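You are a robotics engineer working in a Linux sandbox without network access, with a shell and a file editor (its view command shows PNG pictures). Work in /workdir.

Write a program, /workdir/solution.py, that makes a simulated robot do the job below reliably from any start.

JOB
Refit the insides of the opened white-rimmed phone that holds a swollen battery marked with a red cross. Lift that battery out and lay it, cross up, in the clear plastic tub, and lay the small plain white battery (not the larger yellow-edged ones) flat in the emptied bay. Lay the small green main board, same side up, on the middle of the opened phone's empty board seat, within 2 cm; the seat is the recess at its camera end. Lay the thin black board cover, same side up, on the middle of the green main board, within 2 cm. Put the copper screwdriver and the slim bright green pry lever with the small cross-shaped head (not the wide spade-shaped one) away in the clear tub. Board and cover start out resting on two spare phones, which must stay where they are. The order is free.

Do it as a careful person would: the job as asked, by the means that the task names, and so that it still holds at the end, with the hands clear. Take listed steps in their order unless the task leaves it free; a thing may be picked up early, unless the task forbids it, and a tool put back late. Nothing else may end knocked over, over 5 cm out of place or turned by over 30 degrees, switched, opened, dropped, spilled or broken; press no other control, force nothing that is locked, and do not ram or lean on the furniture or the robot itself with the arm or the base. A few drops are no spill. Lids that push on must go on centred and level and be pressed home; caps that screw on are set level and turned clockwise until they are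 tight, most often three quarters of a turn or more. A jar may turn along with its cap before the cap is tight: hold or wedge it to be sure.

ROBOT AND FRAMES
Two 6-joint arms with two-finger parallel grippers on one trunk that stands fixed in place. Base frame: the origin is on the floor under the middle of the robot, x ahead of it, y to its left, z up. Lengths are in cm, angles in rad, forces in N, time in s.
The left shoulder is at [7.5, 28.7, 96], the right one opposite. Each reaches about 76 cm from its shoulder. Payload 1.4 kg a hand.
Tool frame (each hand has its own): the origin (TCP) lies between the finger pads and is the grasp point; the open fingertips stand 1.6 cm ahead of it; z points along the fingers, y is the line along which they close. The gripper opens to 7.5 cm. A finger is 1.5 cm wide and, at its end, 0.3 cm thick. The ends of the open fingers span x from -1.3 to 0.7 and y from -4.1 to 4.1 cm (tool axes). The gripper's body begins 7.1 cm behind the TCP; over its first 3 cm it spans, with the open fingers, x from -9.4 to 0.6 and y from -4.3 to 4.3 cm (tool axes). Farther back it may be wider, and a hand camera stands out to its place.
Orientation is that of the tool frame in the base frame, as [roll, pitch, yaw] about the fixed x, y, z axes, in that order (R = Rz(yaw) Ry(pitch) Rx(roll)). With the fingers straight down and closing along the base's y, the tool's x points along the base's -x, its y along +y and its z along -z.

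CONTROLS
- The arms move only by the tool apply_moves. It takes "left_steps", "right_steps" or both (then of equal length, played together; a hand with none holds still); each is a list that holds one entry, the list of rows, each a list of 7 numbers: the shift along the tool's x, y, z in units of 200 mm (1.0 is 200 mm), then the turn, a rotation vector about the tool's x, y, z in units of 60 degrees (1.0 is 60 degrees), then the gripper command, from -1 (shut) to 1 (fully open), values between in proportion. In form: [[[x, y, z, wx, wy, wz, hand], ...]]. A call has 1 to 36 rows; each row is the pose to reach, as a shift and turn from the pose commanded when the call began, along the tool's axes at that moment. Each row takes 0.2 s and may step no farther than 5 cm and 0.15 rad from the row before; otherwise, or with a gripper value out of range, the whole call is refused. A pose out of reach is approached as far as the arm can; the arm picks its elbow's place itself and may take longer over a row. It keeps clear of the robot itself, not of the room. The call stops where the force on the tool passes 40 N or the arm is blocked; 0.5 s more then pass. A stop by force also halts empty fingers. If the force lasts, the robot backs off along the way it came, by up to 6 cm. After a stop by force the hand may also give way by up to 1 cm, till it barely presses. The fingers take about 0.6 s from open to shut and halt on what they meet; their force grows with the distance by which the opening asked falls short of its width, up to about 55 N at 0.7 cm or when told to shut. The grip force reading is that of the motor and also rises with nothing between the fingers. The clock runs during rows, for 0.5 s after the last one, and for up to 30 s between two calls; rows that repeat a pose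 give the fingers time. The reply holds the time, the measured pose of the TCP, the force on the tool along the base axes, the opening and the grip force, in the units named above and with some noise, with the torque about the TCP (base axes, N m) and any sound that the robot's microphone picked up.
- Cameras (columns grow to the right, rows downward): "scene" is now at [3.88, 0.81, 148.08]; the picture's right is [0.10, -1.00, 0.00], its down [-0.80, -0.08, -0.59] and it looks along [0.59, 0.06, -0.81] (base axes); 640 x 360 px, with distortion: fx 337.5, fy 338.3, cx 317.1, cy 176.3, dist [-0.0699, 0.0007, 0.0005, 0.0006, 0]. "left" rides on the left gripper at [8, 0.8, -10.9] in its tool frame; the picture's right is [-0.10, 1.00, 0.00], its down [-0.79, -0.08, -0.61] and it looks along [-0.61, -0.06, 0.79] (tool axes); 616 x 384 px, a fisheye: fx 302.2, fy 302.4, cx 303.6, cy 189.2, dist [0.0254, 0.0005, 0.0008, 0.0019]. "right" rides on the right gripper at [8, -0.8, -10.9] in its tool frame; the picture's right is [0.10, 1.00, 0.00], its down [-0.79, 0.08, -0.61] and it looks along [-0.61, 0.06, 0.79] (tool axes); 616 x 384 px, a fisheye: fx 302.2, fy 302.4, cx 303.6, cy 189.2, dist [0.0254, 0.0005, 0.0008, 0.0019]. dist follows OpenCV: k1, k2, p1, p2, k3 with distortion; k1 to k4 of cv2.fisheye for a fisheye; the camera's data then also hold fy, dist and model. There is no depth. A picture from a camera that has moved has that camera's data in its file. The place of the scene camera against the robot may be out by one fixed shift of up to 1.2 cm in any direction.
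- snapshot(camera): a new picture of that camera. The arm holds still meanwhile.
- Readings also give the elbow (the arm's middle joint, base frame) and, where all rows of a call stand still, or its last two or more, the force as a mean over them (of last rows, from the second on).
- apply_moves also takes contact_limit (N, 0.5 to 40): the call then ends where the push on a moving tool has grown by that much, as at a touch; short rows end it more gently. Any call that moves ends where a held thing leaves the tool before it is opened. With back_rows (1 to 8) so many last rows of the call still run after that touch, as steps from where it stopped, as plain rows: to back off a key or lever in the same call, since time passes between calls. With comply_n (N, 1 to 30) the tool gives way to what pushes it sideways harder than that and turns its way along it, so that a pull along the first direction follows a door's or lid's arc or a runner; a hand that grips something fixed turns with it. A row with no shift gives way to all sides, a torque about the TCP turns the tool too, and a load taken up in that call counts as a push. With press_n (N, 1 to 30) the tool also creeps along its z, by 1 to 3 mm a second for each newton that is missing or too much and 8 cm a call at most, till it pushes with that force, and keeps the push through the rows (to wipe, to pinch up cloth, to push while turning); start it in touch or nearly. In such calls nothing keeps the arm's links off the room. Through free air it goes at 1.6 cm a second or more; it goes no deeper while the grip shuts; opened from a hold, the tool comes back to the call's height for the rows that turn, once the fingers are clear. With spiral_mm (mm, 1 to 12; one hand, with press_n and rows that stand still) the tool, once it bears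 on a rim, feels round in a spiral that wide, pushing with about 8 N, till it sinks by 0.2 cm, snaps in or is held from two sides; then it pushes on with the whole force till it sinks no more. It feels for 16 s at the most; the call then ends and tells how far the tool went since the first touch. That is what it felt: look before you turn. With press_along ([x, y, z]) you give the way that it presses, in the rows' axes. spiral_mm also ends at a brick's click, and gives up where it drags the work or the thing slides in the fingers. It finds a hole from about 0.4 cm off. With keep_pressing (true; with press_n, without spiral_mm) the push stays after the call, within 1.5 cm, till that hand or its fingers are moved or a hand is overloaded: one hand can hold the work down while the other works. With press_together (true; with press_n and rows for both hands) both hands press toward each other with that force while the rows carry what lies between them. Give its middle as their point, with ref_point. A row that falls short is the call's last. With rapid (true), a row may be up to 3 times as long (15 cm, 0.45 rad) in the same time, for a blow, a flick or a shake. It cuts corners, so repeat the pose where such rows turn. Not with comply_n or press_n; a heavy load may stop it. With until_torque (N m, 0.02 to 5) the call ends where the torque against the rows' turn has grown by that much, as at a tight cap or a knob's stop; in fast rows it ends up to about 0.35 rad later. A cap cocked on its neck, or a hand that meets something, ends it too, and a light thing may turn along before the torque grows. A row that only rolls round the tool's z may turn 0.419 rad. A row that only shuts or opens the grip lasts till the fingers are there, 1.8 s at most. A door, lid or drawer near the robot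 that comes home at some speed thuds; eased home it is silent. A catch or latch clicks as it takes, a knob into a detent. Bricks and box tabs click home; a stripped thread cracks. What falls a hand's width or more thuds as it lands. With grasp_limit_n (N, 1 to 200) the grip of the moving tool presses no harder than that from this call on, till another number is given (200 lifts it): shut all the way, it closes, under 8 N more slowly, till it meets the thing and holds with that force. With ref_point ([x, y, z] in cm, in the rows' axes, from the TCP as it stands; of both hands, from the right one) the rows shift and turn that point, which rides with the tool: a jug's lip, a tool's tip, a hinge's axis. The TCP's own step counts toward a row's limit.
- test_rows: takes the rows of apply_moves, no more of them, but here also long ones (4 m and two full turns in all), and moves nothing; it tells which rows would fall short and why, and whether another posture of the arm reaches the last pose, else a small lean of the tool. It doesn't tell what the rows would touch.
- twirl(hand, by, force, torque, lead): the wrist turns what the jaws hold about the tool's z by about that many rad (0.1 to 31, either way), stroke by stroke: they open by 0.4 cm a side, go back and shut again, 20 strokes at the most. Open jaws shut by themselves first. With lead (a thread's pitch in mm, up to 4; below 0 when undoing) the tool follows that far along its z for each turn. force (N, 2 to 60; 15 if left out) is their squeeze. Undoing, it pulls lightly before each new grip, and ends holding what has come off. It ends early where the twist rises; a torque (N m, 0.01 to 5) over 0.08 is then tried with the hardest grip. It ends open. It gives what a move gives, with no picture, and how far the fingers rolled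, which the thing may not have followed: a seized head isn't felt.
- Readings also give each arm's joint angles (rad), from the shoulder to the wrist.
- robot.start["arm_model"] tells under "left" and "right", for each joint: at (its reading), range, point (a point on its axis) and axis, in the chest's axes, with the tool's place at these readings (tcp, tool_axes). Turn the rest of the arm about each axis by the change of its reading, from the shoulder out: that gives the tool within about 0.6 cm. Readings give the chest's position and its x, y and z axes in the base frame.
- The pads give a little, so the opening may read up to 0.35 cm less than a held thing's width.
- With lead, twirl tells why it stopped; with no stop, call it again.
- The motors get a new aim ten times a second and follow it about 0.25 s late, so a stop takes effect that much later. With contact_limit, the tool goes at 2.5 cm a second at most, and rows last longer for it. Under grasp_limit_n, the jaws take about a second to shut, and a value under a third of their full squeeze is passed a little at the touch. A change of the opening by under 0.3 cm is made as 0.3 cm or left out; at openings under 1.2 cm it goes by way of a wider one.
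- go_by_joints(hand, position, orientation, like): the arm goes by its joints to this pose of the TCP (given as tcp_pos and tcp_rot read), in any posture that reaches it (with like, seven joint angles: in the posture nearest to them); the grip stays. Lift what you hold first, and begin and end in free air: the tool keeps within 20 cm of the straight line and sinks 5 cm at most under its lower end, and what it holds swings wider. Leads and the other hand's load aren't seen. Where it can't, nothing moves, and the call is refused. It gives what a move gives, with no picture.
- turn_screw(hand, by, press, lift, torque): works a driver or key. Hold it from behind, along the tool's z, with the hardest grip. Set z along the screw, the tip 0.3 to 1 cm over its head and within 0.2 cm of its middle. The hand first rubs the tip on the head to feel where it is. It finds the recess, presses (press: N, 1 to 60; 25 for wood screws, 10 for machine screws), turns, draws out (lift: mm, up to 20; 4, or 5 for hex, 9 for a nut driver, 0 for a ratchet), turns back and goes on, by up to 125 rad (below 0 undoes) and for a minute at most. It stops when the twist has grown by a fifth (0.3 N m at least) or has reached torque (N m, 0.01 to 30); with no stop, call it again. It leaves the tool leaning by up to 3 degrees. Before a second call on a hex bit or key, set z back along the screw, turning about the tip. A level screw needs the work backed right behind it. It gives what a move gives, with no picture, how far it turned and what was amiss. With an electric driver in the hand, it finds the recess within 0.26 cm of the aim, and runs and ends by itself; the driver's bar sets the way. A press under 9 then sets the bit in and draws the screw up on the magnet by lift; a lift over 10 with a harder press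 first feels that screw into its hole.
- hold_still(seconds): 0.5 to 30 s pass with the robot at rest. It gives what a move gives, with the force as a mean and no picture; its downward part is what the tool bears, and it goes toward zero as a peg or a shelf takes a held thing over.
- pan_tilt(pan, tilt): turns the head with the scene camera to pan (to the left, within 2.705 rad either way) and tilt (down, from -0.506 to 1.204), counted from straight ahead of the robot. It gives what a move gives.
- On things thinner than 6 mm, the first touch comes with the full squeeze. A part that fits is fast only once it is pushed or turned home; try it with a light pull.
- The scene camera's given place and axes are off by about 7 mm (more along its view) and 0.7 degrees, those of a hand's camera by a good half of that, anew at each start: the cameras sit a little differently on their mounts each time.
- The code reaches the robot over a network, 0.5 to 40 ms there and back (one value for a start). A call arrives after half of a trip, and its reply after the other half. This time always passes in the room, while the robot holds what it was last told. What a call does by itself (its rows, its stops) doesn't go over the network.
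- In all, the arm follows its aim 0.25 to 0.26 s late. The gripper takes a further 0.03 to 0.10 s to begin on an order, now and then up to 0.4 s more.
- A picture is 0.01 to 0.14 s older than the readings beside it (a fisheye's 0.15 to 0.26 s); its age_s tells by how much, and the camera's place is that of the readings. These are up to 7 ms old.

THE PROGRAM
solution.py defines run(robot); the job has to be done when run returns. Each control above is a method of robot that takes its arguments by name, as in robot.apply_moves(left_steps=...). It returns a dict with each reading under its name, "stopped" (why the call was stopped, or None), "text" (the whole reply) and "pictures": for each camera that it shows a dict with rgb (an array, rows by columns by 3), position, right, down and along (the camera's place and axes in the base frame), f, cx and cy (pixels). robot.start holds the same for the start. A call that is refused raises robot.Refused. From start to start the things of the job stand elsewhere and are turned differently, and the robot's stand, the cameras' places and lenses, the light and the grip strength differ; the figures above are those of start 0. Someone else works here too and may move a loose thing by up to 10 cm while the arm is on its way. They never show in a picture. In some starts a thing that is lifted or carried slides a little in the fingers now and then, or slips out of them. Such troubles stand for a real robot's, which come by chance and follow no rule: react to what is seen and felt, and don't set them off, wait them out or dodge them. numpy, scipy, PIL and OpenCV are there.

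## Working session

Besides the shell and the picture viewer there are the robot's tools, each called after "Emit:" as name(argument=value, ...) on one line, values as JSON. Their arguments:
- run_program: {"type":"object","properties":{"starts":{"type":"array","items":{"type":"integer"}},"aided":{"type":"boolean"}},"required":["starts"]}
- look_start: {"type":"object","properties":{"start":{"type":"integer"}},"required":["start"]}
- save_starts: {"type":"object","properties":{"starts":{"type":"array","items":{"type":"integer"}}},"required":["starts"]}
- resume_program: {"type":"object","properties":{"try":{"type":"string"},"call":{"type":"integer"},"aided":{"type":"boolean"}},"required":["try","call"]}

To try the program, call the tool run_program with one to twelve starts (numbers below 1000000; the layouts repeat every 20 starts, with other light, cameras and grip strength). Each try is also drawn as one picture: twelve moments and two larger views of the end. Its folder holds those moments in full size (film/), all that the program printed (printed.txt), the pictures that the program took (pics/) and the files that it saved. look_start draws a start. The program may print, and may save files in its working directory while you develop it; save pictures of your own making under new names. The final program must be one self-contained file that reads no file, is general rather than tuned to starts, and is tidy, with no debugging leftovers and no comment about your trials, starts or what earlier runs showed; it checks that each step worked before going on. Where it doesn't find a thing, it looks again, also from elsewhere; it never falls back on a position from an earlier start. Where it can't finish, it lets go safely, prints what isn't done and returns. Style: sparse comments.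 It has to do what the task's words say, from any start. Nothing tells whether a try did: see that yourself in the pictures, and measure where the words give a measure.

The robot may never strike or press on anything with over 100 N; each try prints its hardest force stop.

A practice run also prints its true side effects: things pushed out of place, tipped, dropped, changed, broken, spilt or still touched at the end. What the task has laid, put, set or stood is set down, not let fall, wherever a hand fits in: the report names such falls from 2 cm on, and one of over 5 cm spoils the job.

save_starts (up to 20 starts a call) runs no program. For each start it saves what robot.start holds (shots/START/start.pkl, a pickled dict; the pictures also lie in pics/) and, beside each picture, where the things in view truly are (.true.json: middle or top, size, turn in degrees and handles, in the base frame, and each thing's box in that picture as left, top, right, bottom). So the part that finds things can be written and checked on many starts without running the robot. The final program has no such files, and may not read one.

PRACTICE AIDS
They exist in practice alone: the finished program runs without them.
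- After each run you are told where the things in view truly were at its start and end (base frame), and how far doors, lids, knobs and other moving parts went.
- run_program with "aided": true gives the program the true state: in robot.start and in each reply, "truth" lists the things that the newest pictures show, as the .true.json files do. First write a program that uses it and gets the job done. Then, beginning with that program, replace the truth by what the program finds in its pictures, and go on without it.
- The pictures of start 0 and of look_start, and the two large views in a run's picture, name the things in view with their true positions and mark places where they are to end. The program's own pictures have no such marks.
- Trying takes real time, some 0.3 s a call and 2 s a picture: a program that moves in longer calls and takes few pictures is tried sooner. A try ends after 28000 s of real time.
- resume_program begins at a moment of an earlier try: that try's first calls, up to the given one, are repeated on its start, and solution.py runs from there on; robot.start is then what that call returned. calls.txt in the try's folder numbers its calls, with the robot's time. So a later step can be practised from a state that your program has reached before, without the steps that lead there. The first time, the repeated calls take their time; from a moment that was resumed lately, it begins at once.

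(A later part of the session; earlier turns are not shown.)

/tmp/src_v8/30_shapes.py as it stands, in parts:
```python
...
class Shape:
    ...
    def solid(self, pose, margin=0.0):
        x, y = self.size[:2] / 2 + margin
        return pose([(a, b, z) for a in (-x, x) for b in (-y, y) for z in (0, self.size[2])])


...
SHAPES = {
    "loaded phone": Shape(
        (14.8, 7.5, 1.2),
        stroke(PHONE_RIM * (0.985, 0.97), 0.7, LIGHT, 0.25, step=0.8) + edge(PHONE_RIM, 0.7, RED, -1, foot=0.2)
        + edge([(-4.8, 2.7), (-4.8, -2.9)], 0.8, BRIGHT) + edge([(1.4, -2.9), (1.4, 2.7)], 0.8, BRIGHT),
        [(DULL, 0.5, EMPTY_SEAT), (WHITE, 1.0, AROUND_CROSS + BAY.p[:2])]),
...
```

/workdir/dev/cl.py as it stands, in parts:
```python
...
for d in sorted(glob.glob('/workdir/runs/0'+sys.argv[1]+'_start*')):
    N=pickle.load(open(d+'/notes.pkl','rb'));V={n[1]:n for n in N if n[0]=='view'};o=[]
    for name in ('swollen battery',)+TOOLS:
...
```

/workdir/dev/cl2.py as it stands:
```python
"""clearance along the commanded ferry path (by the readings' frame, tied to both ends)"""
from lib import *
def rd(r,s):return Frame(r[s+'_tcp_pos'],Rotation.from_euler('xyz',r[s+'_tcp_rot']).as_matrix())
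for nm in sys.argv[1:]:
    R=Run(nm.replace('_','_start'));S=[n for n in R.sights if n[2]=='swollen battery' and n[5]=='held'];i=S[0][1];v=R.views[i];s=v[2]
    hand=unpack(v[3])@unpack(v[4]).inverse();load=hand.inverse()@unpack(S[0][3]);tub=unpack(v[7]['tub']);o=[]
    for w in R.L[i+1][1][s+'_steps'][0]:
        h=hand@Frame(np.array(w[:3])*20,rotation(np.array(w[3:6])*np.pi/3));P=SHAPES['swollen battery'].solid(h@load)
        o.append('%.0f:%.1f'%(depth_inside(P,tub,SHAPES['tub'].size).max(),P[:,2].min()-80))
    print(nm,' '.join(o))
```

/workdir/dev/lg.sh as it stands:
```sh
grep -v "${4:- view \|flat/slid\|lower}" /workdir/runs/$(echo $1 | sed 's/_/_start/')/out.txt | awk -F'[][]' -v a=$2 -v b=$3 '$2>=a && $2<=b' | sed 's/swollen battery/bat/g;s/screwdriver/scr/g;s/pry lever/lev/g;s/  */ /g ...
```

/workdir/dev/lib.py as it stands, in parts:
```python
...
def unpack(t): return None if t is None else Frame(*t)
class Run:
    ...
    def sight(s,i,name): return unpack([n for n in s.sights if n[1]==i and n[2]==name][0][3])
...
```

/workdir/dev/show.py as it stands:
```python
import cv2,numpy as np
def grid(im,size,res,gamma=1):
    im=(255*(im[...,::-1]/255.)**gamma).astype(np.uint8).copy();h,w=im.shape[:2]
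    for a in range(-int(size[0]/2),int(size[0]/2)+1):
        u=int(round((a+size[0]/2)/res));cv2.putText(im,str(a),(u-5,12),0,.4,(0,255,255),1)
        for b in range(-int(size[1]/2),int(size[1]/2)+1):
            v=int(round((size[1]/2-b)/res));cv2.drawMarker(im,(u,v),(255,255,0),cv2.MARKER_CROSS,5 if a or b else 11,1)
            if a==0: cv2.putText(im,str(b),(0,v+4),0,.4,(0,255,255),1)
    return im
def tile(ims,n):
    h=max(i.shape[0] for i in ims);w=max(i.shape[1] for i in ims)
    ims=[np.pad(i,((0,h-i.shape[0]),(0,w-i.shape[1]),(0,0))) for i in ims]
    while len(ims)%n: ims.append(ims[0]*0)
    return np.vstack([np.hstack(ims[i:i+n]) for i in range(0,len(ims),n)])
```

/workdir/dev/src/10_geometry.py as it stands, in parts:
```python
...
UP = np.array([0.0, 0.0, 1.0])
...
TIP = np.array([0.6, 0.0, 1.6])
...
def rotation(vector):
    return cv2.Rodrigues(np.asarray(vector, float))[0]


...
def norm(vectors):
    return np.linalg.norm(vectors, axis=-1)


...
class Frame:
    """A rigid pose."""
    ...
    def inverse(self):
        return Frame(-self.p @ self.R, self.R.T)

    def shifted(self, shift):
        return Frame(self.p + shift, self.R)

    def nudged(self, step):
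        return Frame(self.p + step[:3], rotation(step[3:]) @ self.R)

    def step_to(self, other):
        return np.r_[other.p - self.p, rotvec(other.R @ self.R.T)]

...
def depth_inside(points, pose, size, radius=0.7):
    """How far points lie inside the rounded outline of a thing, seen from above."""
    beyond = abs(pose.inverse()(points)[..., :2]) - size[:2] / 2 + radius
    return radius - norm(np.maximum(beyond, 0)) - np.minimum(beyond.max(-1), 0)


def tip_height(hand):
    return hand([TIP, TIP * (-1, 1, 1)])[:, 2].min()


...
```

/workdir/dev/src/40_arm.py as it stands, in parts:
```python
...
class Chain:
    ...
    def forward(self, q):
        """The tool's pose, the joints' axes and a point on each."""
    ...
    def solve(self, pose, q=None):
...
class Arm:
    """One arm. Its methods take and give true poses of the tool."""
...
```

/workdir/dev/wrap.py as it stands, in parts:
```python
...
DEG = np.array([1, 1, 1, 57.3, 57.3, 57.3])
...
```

View /workdir/runs/026_start129/film.png

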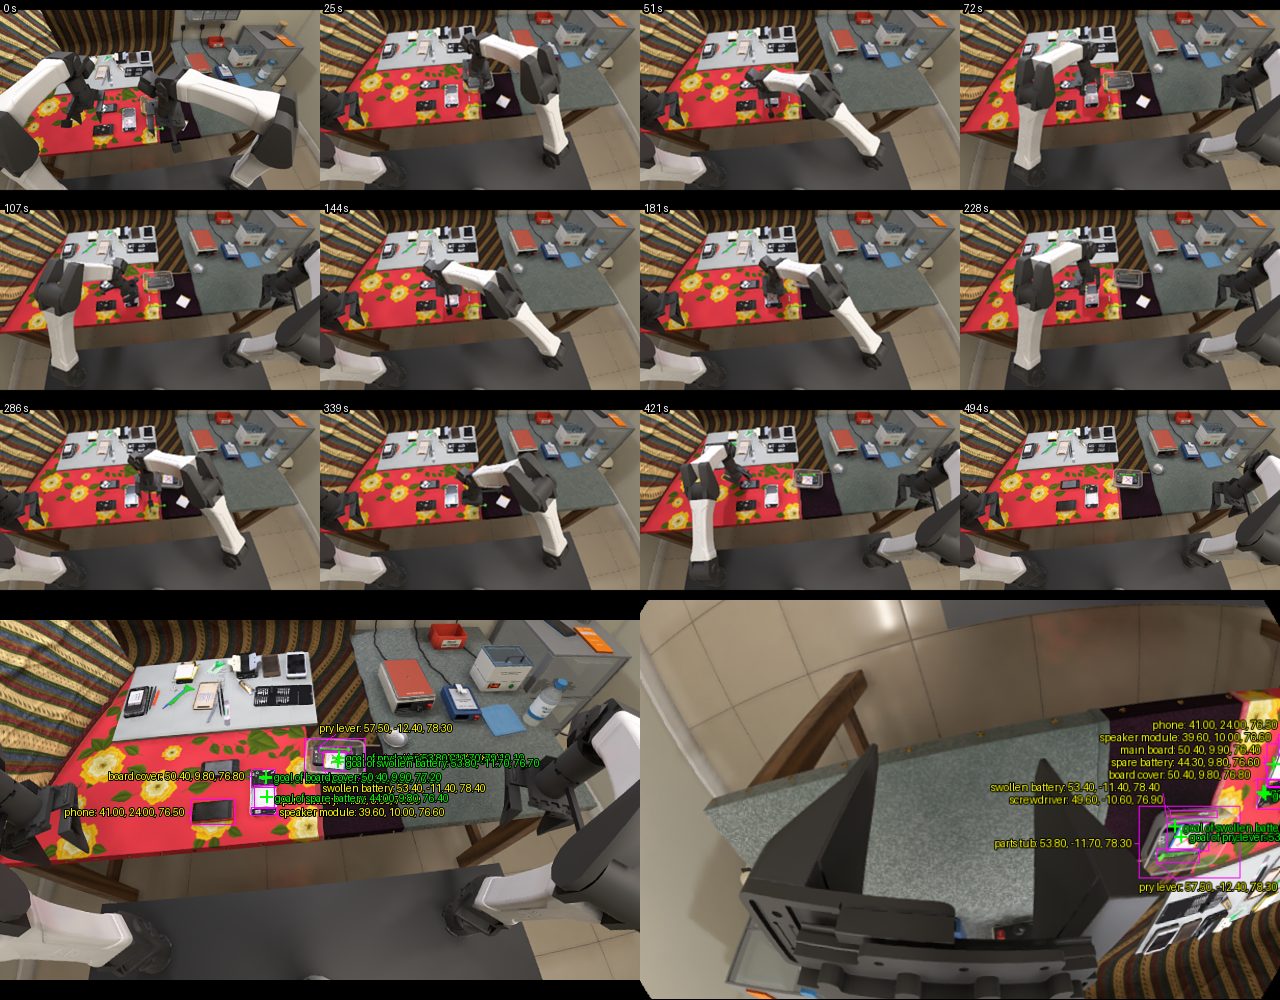

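```bash
cd /workdir/dev; python pics.py 026_start129 84 86 89 104; sh lg.sh 026_129 82 90 xxxx | head -30; python cl2.py 026_129 026_149 026_140; cat pics.py; cat lib.py
```

```text
[83] lifted 5.74
[84] view 84 r 0.98 [-0.28 -0.08 -0.13 -0.06 -0.02 0.07]
[84] flat/slid 0.69 0.69 [-0. -0. 0. 0. -0.28 -0.1 ]
[84] see bat held 0.69 seen 0.86 [43.6 10.51 77.33] yaw 0.04 tilt 3.21
[86] view 86 r 0.96 [-0.12 0.47 0.55 0.58 -0.1 -0.23]
[86] flat/slid 0.12 0.26 [-0.53 -0.34 0.01 -7.8 -5.7 -8.23]
[86] see bat held 0.26 seen 0.93 [52.63 -4.79 81.9 ] yaw -10.59 tilt 7.96
[86] see tub near 0.17 seen 0.67 [54.91 -5.95 76. ] yaw 87.38 tilt 0.0
[86] see tub wide 0.17 seen 0.67 [54.91 -5.95 76. ] yaw 87.38 tilt 0.0
[87] view 87 r 0.96 [-0.01 0.04 0.02 -0.03 0.05 -0.07]
[87] flat/slid 0.11 0.3 [-0.34 -0.17 -0.01 -1.06 -7.56 -5.09]
[87] see bat held 0.3 seen 0.9 [52.76 -4.58 81.89] yaw -6.88 tilt 6.41
[89] view 89 r 0.97 [ 0.18 -0.29 -0.27 -0.16 -0.09 0.01]
[89] flat/slid 0.29 0.42 [ 0.61 0.02 -0.26 -5.49 -15.67 1.52]
[89] see bat held 0.42 seen 0.9 [44.59 9.76 80.46] yaw 1.86 tilt 17.96
026_129 -4:-3.0 -4:-1.0 -4:0.4 -3:-0.8 -3:-0.9 -3:-1.0 -2:-1.1 -2:-1.2 -2:-1.3 -1:-1.4 -1:-0.4 0:-1.3 0:-1.5 1:-1.5 1:-1.4 2:-1.4 2:-1.1 2:-0.6 3:-0.6 3:-0.5 4:-0.5 5:-1.3 6:-0.3 6:-0.2 6:-0.1 5:0.0 5:0.1 5:0.2 4:0.1 4:0.1 4:0.1 4:0.1
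026_149 -4:-3.0 -4:-1.1 -4:0.3 -3:-1.0 -3:-1.1 -3:-1.2 -2:-1.3 -2:-1.3 -2:-1.4 -1:-0.5 -1:-1.6 -0:-1.6 0:-1.6 1:-1.6 1:-1.6 2:-1.6 2:-1.3 2:-0.8 3:-0.8 3:-0.7 4:-0.7 5:-0.6 5:-0.5 6:-1.4 6:-0.3 6:-0.2 5:-0.1 5:-0.1 5:-0.1 5:-0.1 5:-0.1 5:-0.1
026_140 -7:-2.6 -7:-0.7 -7:0.6 -6:0.6 -5:0.6 -3:0.7 -2:0.8 -0:0.8 2:0.1 3:0.1 5:0.1 6:0.2 5:0.3 4:0.4 3:0.5 3:0.5 3:0.5 3:0.5 3:0.5
import sys,pickle,numpy as np,cv2
from show import tile
ims=[];cache={}
for a in sys.argv[1:]:
    if not a.isdigit(): run=a;L=pickle.load(open(f'/workdir/runs/{run}/log.pkl','rb'));continue
    i=int(a)
    im=np.array(list(L[i][2]['pictures'].values())[0]['rgb'],np.uint8)[...,::-1].copy()
    cv2.putText(im,run[4:]+' '+a,(5,20),0,.6,(255,255,0),2);ims.append(im)
cv2.imwrite('/tmp/a.png',tile(ims,min(3,len(ims)) if len(ims)!=4 else 2))
import os
os.environ['OMP_NUM_THREADS']=os.environ['OPENBLAS_NUM_THREADS']='1'
import glob,pickle,sys,time,json
for _f in sorted(glob.glob('/workdir/dev/src/*.py')): exec(compile(open(_f).read(),_f,'exec'))
np.set_printoptions(precision=2,suppress=True,linewidth=200)
from show import grid as gridded, tile
def ortho(v,pose,size,res,z=0,g=1):
    a=np.arange(-size[0]/2,size[0]/2+1e-6,res);b=np.arange(-size[1]/2,size[1]/2+1e-6,res);A,B=np.meshgrid(a,-b)
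    return gridded(np.clip(sample(v.rgb,v.project(pose(np.stack([A,B,A*0+z],-1))),cv2.INTER_CUBIC),0,255),size,res,g)
def layout(s):
    T={}
    for f in glob.glob(f'/workdir/shots/{s%20}/pics/*.true.json'):
        for t in json.load(open(f))['things']:
            if 'centre' in t and 'yaw' in t:T[t['name']]=t
    c=T['opened phone']['centre']
    T['small phone']=dict(centre=[c[0]+9,c[1]+13,76.5],size=[5.9,11.6,1],yaw=0,foot_top_z=[76,77])
    return T
def true_solids(T):
    out=[]
    for n,t in T.items():
        s=t['size'][:2] if n!='screwdriver' else [1,13]
        out.append(lying(*t['centre'][:2],0,np.radians(t['yaw']))([(a*(s[0]/2+.7),b*(s[1]/2+.7),z) for a in(-1,1) for b in(-1,1) for z in(76,t['foot_top_z'][1])]))
    return out
NAMES={'phone':('opened phone',90,0),'tub':('parts tub',0,0),'swollen battery':('swollen battery',90,-.22),'white battery':('spare battery',90,-.22),'main board':('main board',0,0),'board cover':('board cover',90,0),'screwdriver':('screwdriver',90,-.4),'pry lever':('pry lever',-90,0),'spare phone':('small phone',90,0)}
def true_pose(T,n):
    k,dy,dx=NAMES[n];t=T[k];f=lying(*t['centre'][:2],{'screwdriver':76.2,'swollen battery':76.35}.get(n,t['foot_top_z'][0]),np.radians(t['yaw']+dy));return f@Frame((dx,0,0))
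def overlay(s,size=None,res=.02,g=.8):
    sh=s.shape;size=size or tuple(np.ceil(sh.size[:2]+1.5));v=s.view;z=np.median(sh.points[:,2])
    im=ortho(v,s.pose,size,res,z,g)
    P,_=sh.edges(s.pose,v.pose,0);inv=s.pose.inverse();P=inv(P);c=inv(v.pose.p);P=c+(P-c)*((z-c[2])/(P[:,2]-c[2]))[:,None]
    for p,m,w in zip(P,s.marks,s.shown): cv2.circle(im,(int(round((p[0]+size[0]/2)/res)),int(round((size[1]/2-p[1])/res))),2,(128,128,128) if not w else (0,255,0) if m>.5 else (255,0,255),-1)
    return im
def segments(sh):
    key=np.c_[sh.out[:,:2].round(2),sh.channel,sh.sign,(sh.points*sh.out).sum(1).round(2),sh.points[:,2]]
    return np.r_[0,np.cumsum(abs(np.diff(key,axis=0)).max(1)>1e-3)]
def regress(sights,minn=1):
    sh=sights[0].shape;seg=segments(sh);rows=[]
    for s in sights:
        v=s.view;px=norm(s.pose.p-v.pose.p)/v.focal[0]
        P,ac,off,st,shown=s.measure(px,3.5);out=sh.out@s.pose.R.T;u=v.project(P)
        a=((v.project(P+1e-3*out)-u)*ac).sum(1)*1e3;b=((v.project(P+1e-3*s.pose.R[:,2])-u)*ac).sum(1)*1e3
        wall=(((v.pose.p-P)*out).sum(1)>0)&(sh.foot!=sh.points[:,2])
        rows.append(np.c_[seg,a,b*~wall,b*wall,off,st*shown])
    R=np.vstack(rows);o=[]
    for k in range(seg.max()+1):
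        r=R[R[:,0]==k];x=np.zeros(3);m=seg==k
        if m.sum()<minn:continue
        for _ in range(8):
            w=r[:,5]/(1+(r[:,4]-r[:,1:4]@x)**2)/m.sum();x=np.linalg.solve((r[:,1:4].T*w)@r[:,1:4]+np.diag([1,8,8]),(r[:,1:4].T*w)@r[:,4])
        o.append('c%d%+d(%.2f %.2f %.2f)n(%.1f %.1f): d%+.2f z%+.2f f%+.2f s%.1f'%(sh.channel[m][0],sh.sign[m][0],*sh.points[m].mean(0),*sh.out[m][0,:2],*x,r[:,5].mean()))
    for i in range(0,len(o),3):print('  '+' | '.join(o[i:i+3]))

def trace(*a): pass
trace_view=trace_sighting=trace;DEG=np.array([1,1,1,57.3,57.3,57.3])
def unpack(t): return None if t is None else Frame(*t)
class Run:
    def __init__(s,name):
        s.name=name;d=f'/workdir/runs/{name}/';s.L=pickle.load(open(d+'log.pkl','rb'));s.N=pickle.load(open(d+'notes.pkl','rb'))
        s.views={n[1]:n for n in s.N if n[0]=='view'};s.sights=[n for n in s.N if n[0]=='sight']
    def view(s,i):
        n=s.views[i];v=View(s.L[i][2]['pictures'][n[2]]);v=v.without(gripper_solids(n[5]),4,unpack(n[4]));v.pose=unpack(n[3]);v.gap=n[5];v.mount=unpack(n[4]);v.load=unpack(n[8]);v.poses={k:unpack(p) for k,p in n[7].items()};return v
    def truth(s,i):
        t=s.L[i][2].get('truth') or [];return {x['name']:x for x in (t if isinstance(t,list) else t['things']) if 'centre' in x}
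    def sight(s,i,name): return unpack([n for n in s.sights if n[1]==i and n[2]==name][0][3])
def parts(s): return [round(float(x),2) for x in [s.marks[s.shown].mean() if s.shown.any() else 0]+[s.colour_fit(c) for c in sorted(set(s.shape.colour))]]
def crop(s,k=4,pad=12,g=.7):
    v=s.view;P,_=s.shape.edges(s.pose,v.pose,0);u=v.project(P);lo=np.maximum(np.floor(u.min(0)-pad),0).astype(int);hi=np.ceil(u.max(0)+pad).astype(int)
    im=(255*(v.rgb[lo[1]:hi[1],lo[0]:hi[0],::-1]/255)**g).astype(np.uint8);im=cv2.resize(im,None,fx=k,fy=k,interpolation=cv2.INTER_CUBIC)
    for p,m,w in zip((u-lo+.5)*k-.5,s.marks,s.shown): cv2.circle(im,(int(round(p[0])),int(round(p[1]))),2,(128,128,128) if not w else (0,255,0) if m>.5 else (255,0,255),-1)
    return im
def fake_bench(v):
    b=object.__new__(Bench);b.arms=[];b.poses=dict(v.poses);b.carriers={};b.seen_in={};b.spares=[];b.dropped=set(PLATES+TOOLS);return b
```

View /tmp/a.png

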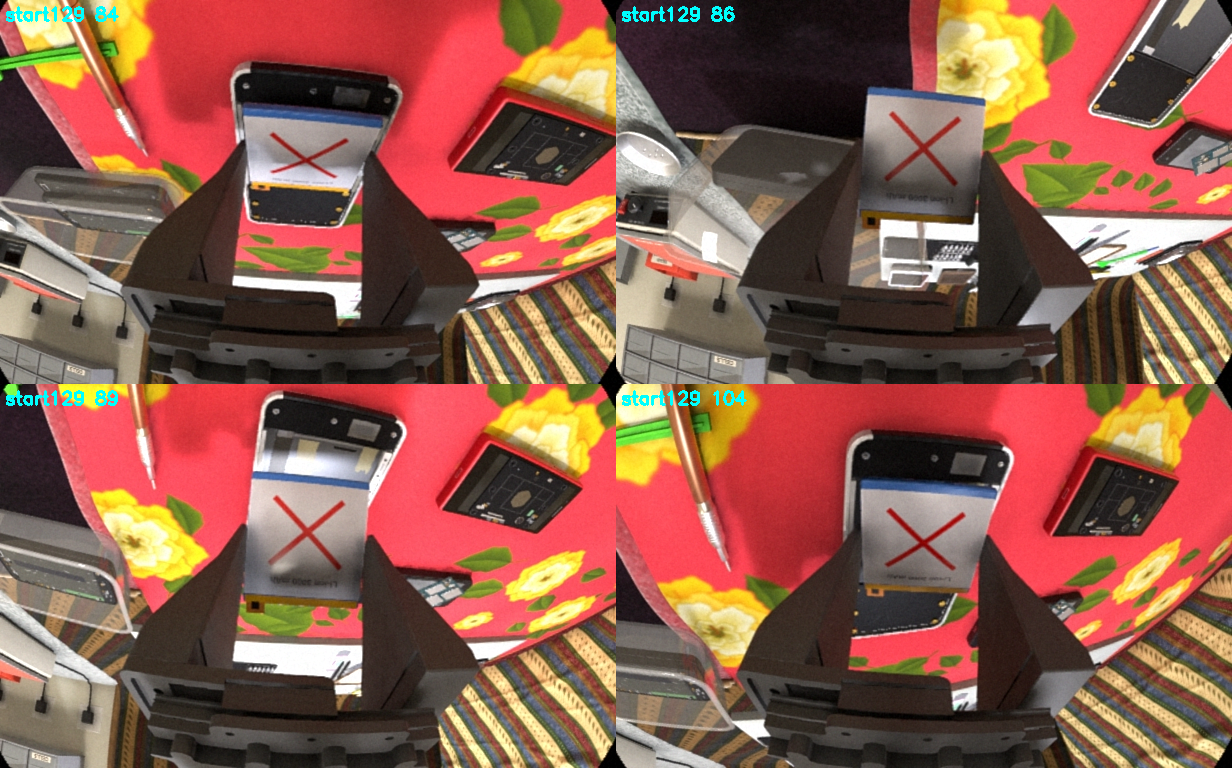

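```bash
cd /workdir/dev; cat > cl3.py <<'E'
"""clearance over the rim along each ferry into the tub: planned (joint-interpolated) path, with the reading->true step blended between both ends"""
from lib import *
def rd(r,s):return Frame(r[s+'_tcp_pos'],Rotation.from_euler('xyz',r[s+'_tcp_rot']).as_matrix())
class FR:
    def __init__(s,st):s.start=st
def study(nm,name='swollen battery',verbose=False):
    R=Run(nm);S=[n for n in R.sights if n[2]==name and n[5]=='held'];arms={}
    for a,b in zip(S,S[1:]):
        i,j=a[1],b[1]
        if j-i>3 or i not in R.views or j not in R.views:continue
        v,w=R.views[i],R.views[j];s=v[2];tub=unpack(v[7]['tub'])
        if not(depth_inside(unpack(a[3]).p,tub,SHAPES['tub'].size)<0<depth_inside(unpack(b[3]).p,tub,SHAPES['tub'].size)):continue
        arm=arms.setdefault(s,Arm(FR(R.L[0][2]),s));ch=arm.chain
        H=[unpack(x[3])@unpack(x[4]).inverse() for x in(v,w)];Q=[v[6],w[6]];D=[ch.forward(q)[0].step_to(h) for q,h in zip(Q,H)]
        load=H[0].inverse()@unpack(a[3]);load2=H[1].inverse()@unpack(b[3])
        up=ch.forward(Q[0])[0];end=ch.forward(Q[1])[0]
        guess=unpack(w[9])@unpack(w[4]).inverse()
        q0=ch.solve(up.shifted(UP*(guess(TIP)[2]-H[0](TIP)[2])),Q[0])
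        if q0 is None:print(nm,'eased');continue
        A=ch.forward(q0)[0].p;o=[];low=[]
        for t in np.linspace(0,1,15):
            tool=ch.forward(q0+t*(Q[1]-q0))[0];h=Frame(A+t*(end.p-A),tool.R).nudged(D[0]+t*(D[1]-D[0]))
            P=SHAPES[name].solid(h@load);d=depth_inside(P,tub,SHAPES['tub'].size)
            o.append('%.0f:%.1f'%(d.max(),P[:,2].min()-80))
            if d.max()>-.5 and d.min()<.5:low.append((min(P[:,2].min(),tip_height(h))-80,np.degrees((h@load).tilt)))
        T=[n for n in R.sights if n[2]=='tub' and n[1]>=j][0]
        print(nm[1:3],nm.split('start')[1],int(nm.split('start')[1])%20,s[0],'dq %.1f'%norm(Q[1]-q0),'rim %.1f tilt %.0f'%min(low),'end',o[-1],'turned %.0f'%np.degrees(norm(load.step_to(load2)[3:])),'tub moved %.1f (%.2f)'%(norm(unpack(T[3]).p-tub.p),T[4]),*(o if verbose else []))
if __name__=='__main__':
    for a in sys.argv[1:]:
        for d in sorted(glob.glob('/workdir/runs/0'+a+'*')):study(os.path.basename(d))
E
python cl3.py 24 25 26 2>&1 | sort -k3,3n | head -50
```

```text
026_start129 eased
24 80 0 r dq 0.5 rim 0.5 tilt 2 end 3:0.7 turned 0 tub moved 0.5 (0.74)
25 100 0 r dq 0.5 rim 0.6 tilt 1 end 3:0.7 turned 0 tub moved 1.0 (0.29)
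25 120 0 r dq 0.6 rim 0.2 tilt 1 end 3:0.4 turned 1 tub moved 0.1 (0.30)
26 140 0 r dq 0.6 rim 1.2 tilt 1 end 3:1.3 turned 0 tub moved 0.3 (0.75)
26 160 0 r dq 0.6 rim 1.3 tilt 1 end 3:1.4 turned 2 tub moved 0.2 (0.67)
24 81 1 r dq 2.4 rim 0.6 tilt 0 end 4:0.7 turned 0 tub moved 0.3 (0.58)
25 82 2 r dq 2.4 rim 0.6 tilt 1 end 3:0.7 turned 0 tub moved 0.3 (0.71)
25 84 4 r dq 2.0 rim -0.1 tilt 9 end 3:0.4 turned 6 tub moved 0.0 (0.68)
25 85 5 r dq 0.5 rim 0.8 tilt 1 end 3:1.1 turned 0 tub moved 0.3 (0.77)
25 86 6 r dq 0.5 rim 0.6 tilt 1 end 3:0.9 turned 1 tub moved 0.2 (0.82)
25 87 7 r dq 2.2 rim 0.4 tilt 1 end 4:0.4 turned 0 tub moved 0.5 (0.44)
25 88 8 r dq 1.8 rim 0.3 tilt 1 end 4:0.3 turned 0 tub moved 0.1 (0.50)
25 89 9 r dq 0.7 rim 0.4 tilt 1 end 3:0.8 turned 0 tub moved 0.2 (0.74)
26 129 9 r dq 2.1 rim 0.8 tilt 14 end 3:1.7 turned 0 tub moved 0.1 (0.53)
24 70 10 r dq 2.4 rim 0.3 tilt 1 end 3:0.2 turned 0 tub moved 0.4 (0.50)
26 90 10 r dq 2.3 rim 1.1 tilt 1 end 3:1.1 turned 0 tub moved 0.5 (0.67)
24 71 11 r dq 1.8 rim 0.5 tilt 1 end 4:0.6 turned 0 tub moved 0.3 (0.70)
26 91 11 r dq 1.8 rim 1.1 tilt 1 end 4:1.2 turned 0 tub moved 0.1 (0.79)
24 72 12 r dq 1.6 rim 0.6 tilt 8 end 4:1.2 turned 0 tub moved 1.5 (0.65)
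26 92 12 r dq 1.9 rim 1.3 tilt 0 end 4:1.4 turned 0 tub moved 0.7 (0.73)
24 73 13 r dq 1.9 rim 0.6 tilt 1 end 3:0.6 turned 0 tub moved 0.2 (0.72)
24 74 14 r dq 0.7 rim 0.5 tilt 1 end 3:0.5 turned 1 tub moved 0.4 (0.76)
25 114 14 r dq 0.6 rim 0.6 tilt 1 end 3:0.6 turned 0 tub moved 0.2 (0.79)
26 134 14 r dq 0.7 rim 1.2 tilt 2 end 3:1.3 turned 1 tub moved 0.3 (0.77)
24 75 15 r dq 0.6 rim 0.7 tilt 2 end 3:0.9 turned 1 tub moved 0.4 (0.72)
24 76 16 r dq 0.6 rim 1.0 tilt 0 end 4:1.1 turned 0 tub moved 0.4 (0.60)
24 77 17 r dq 0.5 rim 0.6 tilt 1 end 3:0.8 turned 0 tub moved 0.1 (0.74)
24 78 18 r dq 2.1 rim -0.3 tilt 11 end 4:0.4 turned 9 tub moved 0.3 (0.63)
24 79 19 r dq 1.9 rim 0.5 tilt 1 end 4:0.6 turned 1 tub moved 0.2 (0.66)
```

```bash
cd /workdir/dev; cat > cl4.py <<'E'
from lib import *
def rd(r,s):return Frame(r[s+'_tcp_pos'],Rotation.from_euler('xyz',r[s+'_tcp_rot']).as_matrix())
def show(nm,i,j,name='swollen battery'):
    R=Run(nm);v,w=R.views[i],R.views[j];s=v[2];tub=unpack(v[7]['tub'])
    H=[unpack(x[3])@unpack(x[4]).inverse() for x in(v,w)];T=[rd(R.L[k][2],s) for k in(i,j)];D=[t.step_to(h) for t,h in zip(T,H)]
    load=H[0].inverse()@R.sight(i,name);rows=R.L[i+1][1][s+'_steps'][0]
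    print(nm,v[6],w[6],D[0]*DEG,D[1]*DEG)
    for k,r in enumerate(rows):
        h=(T[0]@Frame(np.array(r[:3])*20,rotation(np.array(r[3:6])*np.pi/3))).nudged(D[0]+k/(len(rows)-1)*(D[1]-D[0]));P=SHAPES[name].solid(h@load)
        print('  ',h(TIP),'in %.1f low %.1f tilt %.0f lean %.0f'%(depth_inside(P,tub,SHAPES['tub'].size).max(),P[:,2].min()-80,np.degrees((h@load).tilt),180-np.degrees(h.tilt)))
    print('  end',H[1](TIP))
show(sys.argv[1],*map(int,sys.argv[2:4]))
E
python cl4.py 026_start129 84 86; sh lg.sh 025_109 28 42 | head; 
```

```text
[29] see bat near 0.74 seen 1.0 [43.67 9.33 76.26] yaw -0.83 tilt 0.0
[29] touch [-0.17 0.14 -0.38 0.09 0.41 0.22] tip [43.84 9.18 76.64]
[31] gripped 5.7
[33] lifted 5.7
[34] see bat held 0.63 seen 0.9 [43.42 9.15 77.22] yaw -0.48 tilt 0.69
[35] !! apply_moves stopped in row 16 (left hand): the held thing left the tool; the comma {}
[35] TROUBLE bat the left arm stopped short: stopped in row 16 (left hand): the held thing left the tool; the commanded pose is no
[41] see tub near 0.37 seen 0.9 [50.56 -6.01 76. ] yaw 89.99 tilt 0.0
[41] see tub wide 0.45 seen 0.52 [46.27 -8.58 76. ] yaw -179.01 tilt 0.0
[41] see bat near 0.14 seen 1.0 [49.71 -1.02 77.22] yaw -7.49 tilt 0.0Traceback (most recent call last):
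  File "/workdir/dev/cl4.py", line 12, in <module>
    show(sys.argv[1],*map(int,sys.argv[2:4]))
    ~~~~^^^^^^^^^^^^^^^^^^^^^^^^^^^^^^^^^^^^^
  File "/workdir/dev/cl4.py", line 5, in show
    H=[unpack(x[3])@unpack(x[4]).inverse() for x in(v,w)];T=[rd(R.L[k][2],s) for k in(i,j)];D=[t.step_to(h) for t,h in zip(T,H)]
                                                             ~~^^^^^^^^^^^^^
  File "/workdir/dev/cl4.py", line 2, in rd
    def rd(r,s):return Frame(r[s+'_tcp_pos'],Rotation.from_euler('xyz',r[s+'_tcp_rot']).as_matrix())
                             ~^^^^^^^^^^^^^^
KeyError: 'right_tcp_pos'
```

```bash
cd /workdir/dev; sed -i 's/rd(R.L\[k\]\[2\],s)/rd(R.L[k-1][2],s)/' cl4.py; python cl4.py 026_start129 84 86; grep -n "held" ../runs/025_start109/out.txt | head -8
```

```text
026_start129 [0.83 1.29 0.49 1.18 1.83 0.77] [0.49 0.97 0.97 0.91 1.74 0.43] [-0.49  1.59 -0.47  3.5  -3.53 -1.04] [ 0.17  1.69  0.3   2.84 -4.12 -1.25]
   [42.96 10.58 78.58] in -4.1 low -1.8 tilt 3 lean 22
   [42.95 10.53 80.32] in -4.1 low -0.0 tilt 2 lean 23
   [42.94 10.48 81.6 ] in -4.0 low 1.2 tilt 2 lean 23
   [43.7   9.55 81.63] in -3.0 low 1.3 tilt 3 lean 23
   [44.47  8.38 81.67] in -1.8 low 1.3 tilt 2 lean 23
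   [45.39  6.98 81.7 ] in -0.4 low 1.3 tilt 2 lean 23
   [46.42  5.4  81.74] in 1.2 low 1.4 tilt 2 lean 24
   [47.52  3.73 81.77] in 2.9 low 1.4 tilt 2 lean 24
   [48.63  2.02 81.8 ] in 4.6 low 1.5 tilt 2 lean 24
   [49.73  0.34 81.83] in 6.2 low 1.5 tilt 2 lean 24
   [50.76 -1.23 81.87] in 5.2 low 1.6 tilt 1 lean 24
   [51.69 -2.64 81.9 ] in 4.3 low 1.7 tilt 1 lean 24
   [52.46 -3.81 81.94] in 3.5 low 1.7 tilt 1 lean 25
   [53.04 -4.67 81.94] in 3.0 low 1.7 tilt 1 lean 25
   [53.08 -4.66 81.99] in 3.0 low 1.8 tilt 1 lean 25
   [53.12 -4.66 82.03] in 3.0 low 1.8 tilt 1 lean 25
   [53.17 -4.65 82.08] in 3.1 low 1.9 tilt 1 lean 25
  end [52.59 -4.59 82.07]
31:[34]     see swollen battery held score 0.63 seen 0.9 [43.42  9.15 77.22] yaw -0.48 tilt 0.69
32:[35] !! apply_moves stopped in row 16 (left hand): the held thing left the tool; the comma {}
33:[35] TROUBLE swollen battery the left arm stopped short: stopped in row 16 (left hand): the held thing left the tool; the commanded pose is now the measured one
60:[78]     see swollen battery held score 0.68 seen 0.84 [48.06  1.27 80.48] yaw -1.55 tilt 0.55
63:[80]     see swollen battery held score 0.59 seen 0.84 [51.67 -5.98 80.02] yaw -1.33 tilt 1.47
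68:[82]     see swollen battery held score 0.62 seen 0.84 [ 52.71 -11.26  80.25] yaw -3.45 tilt 1.25
73:[84]     see swollen battery held score 0.52 seen 0.84 [ 52.06 -16.61  80.18] yaw -6.99 tilt 1.35
78:[86]     see swollen battery held score 0.59 seen 0.84 [ 51.71 -22.15  80.08] yaw -6.79 tilt 1.31
```

```bash
cd /workdir/dev; cat > sl.py <<'E'
from lib import *
n=0
for d in sorted(glob.glob('/workdir/runs/0*_start*')):
    if int(os.path.basename(d)[:3])<16:continue
    try:N=pickle.load(open(d+'/notes.pkl','rb'))
    except Exception:continue
    V={x[1]:x for x in N if x[0]=='view'};prev=None;n+=1
    for x in N:
        if x[0]!='sight':continue
        if x[5]!='held':
            if prev and x[2]==prev[0]:prev=None
            continue
        v=V[max(k for k in V if k<=x[1])];hand=unpack(v[3])@unpack(v[4]).inverse();load=hand.inverse()@unpack(x[3]);was=unpack(v[8])
        st=was.step_to(load)*DEG
        if (norm(st[3:])>5 or norm(st[:3])>.6 or x[4]<.33) and not(prev and prev[1]):
            print(os.path.basename(d)[1:].replace('start',''),x[1],x[2][:7],'first' if not prev else 'later','%.2f'%x[4],st.round(1),'centre off %.1f'%(was.inverse()(TIP)[:2]@(was.R.T@(1,0,0))[:2]));prev=(x[2],True)
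        else:prev=(x[2],bool(prev and prev[1]))
print(n)
E
python sl.py | tail -70; sed -n 1,189p src/20_view.py | head -5; grep -n "^def \|^class \|    def " src/30_shapes.py
```

```text
18_67 60 screwdr first 0.19 [ 0.  -0.   0.  -0.  -0.  -0.3] centre off 1.0
18_68 58 screwdr later 0.29 [ 0.1 -0.1  0.   0.   0.   0.4] centre off 1.0
18_68 195 board c first 0.80 [-0.9 -0.3  0.5  0.6 -0.5 -0.2] centre off -0.9
18_69 111 screwdr first 0.37 [ 0.6 -0.1 -0.1 -0.6  2.6 -0.3] centre off 1.0
18_69 170 screwdr first 0.35 [ -0.1  -0.3   0.2  -0.8 -10.1  -1.1] centre off 0.9
19_0 188 screwdr first 0.06 [-0.   0.   0.  -0.  -0.  -0.1] centre off -0.2
19_0 220 screwdr later 0.28 [-0.  -0.   0.  -0.   0.1  0.5] centre off -0.4
19_11 100 screwdr first 0.20 [ 0.  -0.  -0.   0.   0.  -0.4] centre off 1.7
19_4 113 screwdr later 0.33 [ 0.  -0.1  0.  -0.  -0.   1. ] centre off 1.1
19_5 101 screwdr first 0.32 [-0.   0.1  0.   0.   0.  -0.2] centre off 1.1
19_8 109 screwdr first 0.28 [ 0.7 -0.2  0.  -0.   0.   1.9] centre off 1.5
19_9 141 screwdr later 0.22 [-0.  -0.1  0.   0.   0.2  0.8] centre off 0.9
20_0 212 screwdr first 0.67 [ 0.8  0.1 -0.2 -0.  -0.  -0.2] centre off 0.6
20_12 31 swollen first 0.75 [ 0.1 -0.1  0.2 -2.4 -7.1 -1.5] centre off 0.7
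20_12 79 screwdr first 0.32 [ 0.3 -0.1 -0.   0.   0.  -0.4] centre off 1.0
20_12 109 screwdr first 0.33 [ 0.1 -0.   0.  -0.   0.   2. ] centre off 1.2
20_16 142 screwdr later 0.29 [ 0.1  0.1 -0.   0.  -0.  -1. ] centre off 1.2
20_17 123 screwdr first 0.50 [ 1.1 -0.1  0.1 -0.   0.   0.4] centre off 0.2
20_18 131 screwdr first 0.32 [-0.  -0.1 -0.  -0.4 -0.   2.9] centre off 1.9
20_6 73 screwdr first 0.28 [-0.1  0.1  0.  -0.  -0.  -0.5] centre off 0.9
20_9 130 screwdr later 0.31 [-0.  -0.   0.   0.  -0.   0.2] centre off 1.0
21_18 182 main bo first 0.82 [ -0.1   0.   -0.2  -4.  -11.9  -0.6] centre off 0.6
21_18 209 board c first 0.80 [-0.7 -0.2  0.3  0.4 -0.2  0.5] centre off -0.6
23_0 63 screwdr first 0.57 [ 0.8 -0.1 -0.2 -0.   0.  -0.3] centre off 1.0
23_43 89 screwdr later 0.26 [-0.  -0.  -0.   0.  -0.   0.5] centre off 0.9
23_43 248 board c first 0.70 [-0.7 -0.1  0.6  0.3 -0.4 -0.5] centre off -0.8
23_46 60 screwdr first 0.55 [ 0.8  0.1 -0.1 -0.   0.  -0.5] centre off 1.7
23_49 57 screwdr first 0.38 [ 0.7 -0.1 -0.1 -0.   0.   0.2] centre off 1.3
23_58 56 swollen later 0.48 [-0.2  0.1  0.3 -0.7 -8.3  0.5] centre off -0.4
23_66 58 screwdr first 0.30 [-0.1  0.1  0.   0.  -0.   0.7] centre off 0.9
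23_69 64 screwdr first 0.29 [ 0.  -0.1  0.   0.   0.   0.3] centre off 1.3
24_70 55 screwdr first 0.31 [ 0.   0.1 -0.   0.  -0.  -0.2] centre off 0.6
24_70 160 board c first 0.82 [-0.6 -0.1  0.4 -0.  -0.5 -0. ] centre off -0.7
24_71 61 screwdr later 0.31 [ 0.1 -0.1 -0.   0.   0.   0.8] centre off 0.9
24_73 57 screwdr first 0.29 [-0.   0.   0.   0.   0.   0.4] centre off 0.4
24_73 134 main bo first 0.26 [-0.  -0.1  0.   0.2 -0.   0.5] centre off -0.3
24_74 62 screwdr later 0.32 [-0.  -0.1  0.  -0.   0.   1.2] centre off 0.5
24_75 77 screwdr later 0.30 [ 0. -0. -0. -0. -0. -0.] centre off 0.9
24_75 233 board c first 0.80 [-0.8 -0.   0.5 -0.  -0.2 -0.3] centre off -1.2
24_76 57 screwdr first 0.26 [ 0.   0.2  0.  -0.   0.  -1.9] centre off 1.5
24_76 238 board c first 0.80 [-0.8 -0.2  0.4  0.3 -0.7  0.1] centre off -0.8
24_76 259 board c first 0.80 [-0.7 -0.5  0.3  1.3 -0.3  0.3] centre off 0.3
24_78 34 swollen later 0.72 [-0.1  0.   0.3 -1.4 -9.3 -0.5] centre off -0.3
24_80 64 screwdr first 0.35 [ 0.9  0.2 -0.2 -0.1  0.  -1.1] centre off 0.8
25_100 65 screwdr first 0.46 [ 0.7  0.1 -0.2 -0.1  0.  -0.7] centre off 0.7
25_109 121 screwdr first 0.29 [ 0.3 -0.1  0.  -0.   0.   0.4] centre off 2.0
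25_114 61 screwdr later 0.18 [-0.  -0.   0.   0.   0.   0.4] centre off 1.0
25_120 57 screwdr first 0.29 [ 0.   0.1 -0.  -0.1  0.  -0.7] centre off 0.5
25_82 57 screwdr later 0.32 [-0.  -0.   0.  -0.   0.   0.4] centre off 1.2
25_83 53 screwdr later 0.29 [-0.  -0.2 -0.  -0.  -0.   1.5] centre off 1.0
25_83 209 main bo later 0.84 [ 0.   0.   0.1 -0.1 -5.1  0. ] centre off -1.1
25_84 35 swollen later 0.75 [-0.2  0.   0.3 -1.  -6.4 -0.3] centre off -0.4
25_84 62 screwdr later 0.32 [-0.  -0.  -0.   0.  -0.   0.5] centre off 0.9
25_84 157 board c first 0.78 [-0.7 -0.1  0.3 -0.  -0.2 -0. ] centre off -0.8
25_86 61 screwdr first 0.31 [ 0.1  0.1 -0.  -0.   0.  -1. ] centre off 1.1
25_87 64 screwdr later 0.31 [-0.  -0.1  0.  -0.   0.   1. ] centre off 1.1
25_88 67 screwdr later 0.31 [ 0.1 -0.1 -0.   0.   0.   0.5] centre off 1.1
25_89 63 screwdr first 0.59 [ 0.8  0.1 -0.1 -0.   0.  -0.2] centre off 1.3
26_129 86 swollen later 0.26 [ 0.7 -0.2 -0.3 11.3 -6.   6.5] centre off 0.7
26_129 172 screwdr first 0.31 [-0.2  0.1  0.  -0.1 -0.  -0.6] centre off 0.3
26_134 56 screwdr first 0.29 [ 0.   0.2 -0.  -0.   0.  -0.9] centre off 0.9
26_134 181 main bo later 0.31 [-0.1  0.   0.1 -0.4 -0.  -0.4] centre off 0.8
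26_134 213 board c first 0.76 [-0.4  0.4  0.2  0.2  0.1  0.7] centre off -0.6
26_140 56 screwdr first 0.22 [ 0.   0.1 -0.   0.1  0.   0.6] centre off 0.5
26_140 217 main bo later 0.66 [-0.1  0.   0.1  2.   4.7  1.5] centre off 0.2
26_149 57 screwdr later 0.27 [-0.  -0.1  0.   0.  -0.   1.1] centre off 1.0
26_160 74 screwdr first 0.35 [ 0.8  0.  -0.2  0.   0.   0.2] centre off 1.3
26_90 208 board c first 0.75 [-0.6 -0.2  0.4  0.3 -0.3 -0. ] centre off -0.7
26_91 58 screwdr later 0.30 [ 0.1 -0.  -0.  -0.   0.  -0.1] centre off 0.9
86
# ---------------------------------------------------------------- pictures

def blur(image, sigma):
    return cv2.GaussianBlur(image, (0, 0), sigma)

8:def ramp(x, low, high):
12:def copper(rgb):
18:def colour_classes(rgb):
34:def box(x0, x1, y0, y1):
38:def ring(x, y, radius, corners=8):
43:def rounded(length, width, radius):
50:def edge(path, z, channel, sign=1, foot=None, step=0.4, half=0.0):
64:def stroke(path, z, channel, width, sign=1, step=0.5):
68:def lattice(xs, ys):
72:class Shape:
78:    def __init__(self, size, edges, patches=(), period=2 * np.pi, slack=0.1, telltale=()):
87:    def edges(self, pose, camera, finest):
94:    def solid(self, pose, margin=0.0):
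99:def battery_edges(top, white_from):
190:def gradients(rgb):
201:def candidates(view, shape, low, high, z, yaws, count):
224:    def cells(points):
250:def edge_offsets(view, pixels, across, channel, sign, reach):
268:def stiffness(pose, leeway):
273:def pixel_rates(view, camera, points, across, centre):
281:class Sighting:
288:    def __init__(self, view, shape, pose, leeway=FLAT):
311:    def colour_fit(self, colour):
321:    def measure(self, pixel, reach):
331:def search(view, shape, low, high, z, yaws=None, leeway=Sighting.FLAT, frame=Frame()):
345:def finger_edges(gap):
355:def fit_mount(views, given):
376:def gripper_solids(gap):
```

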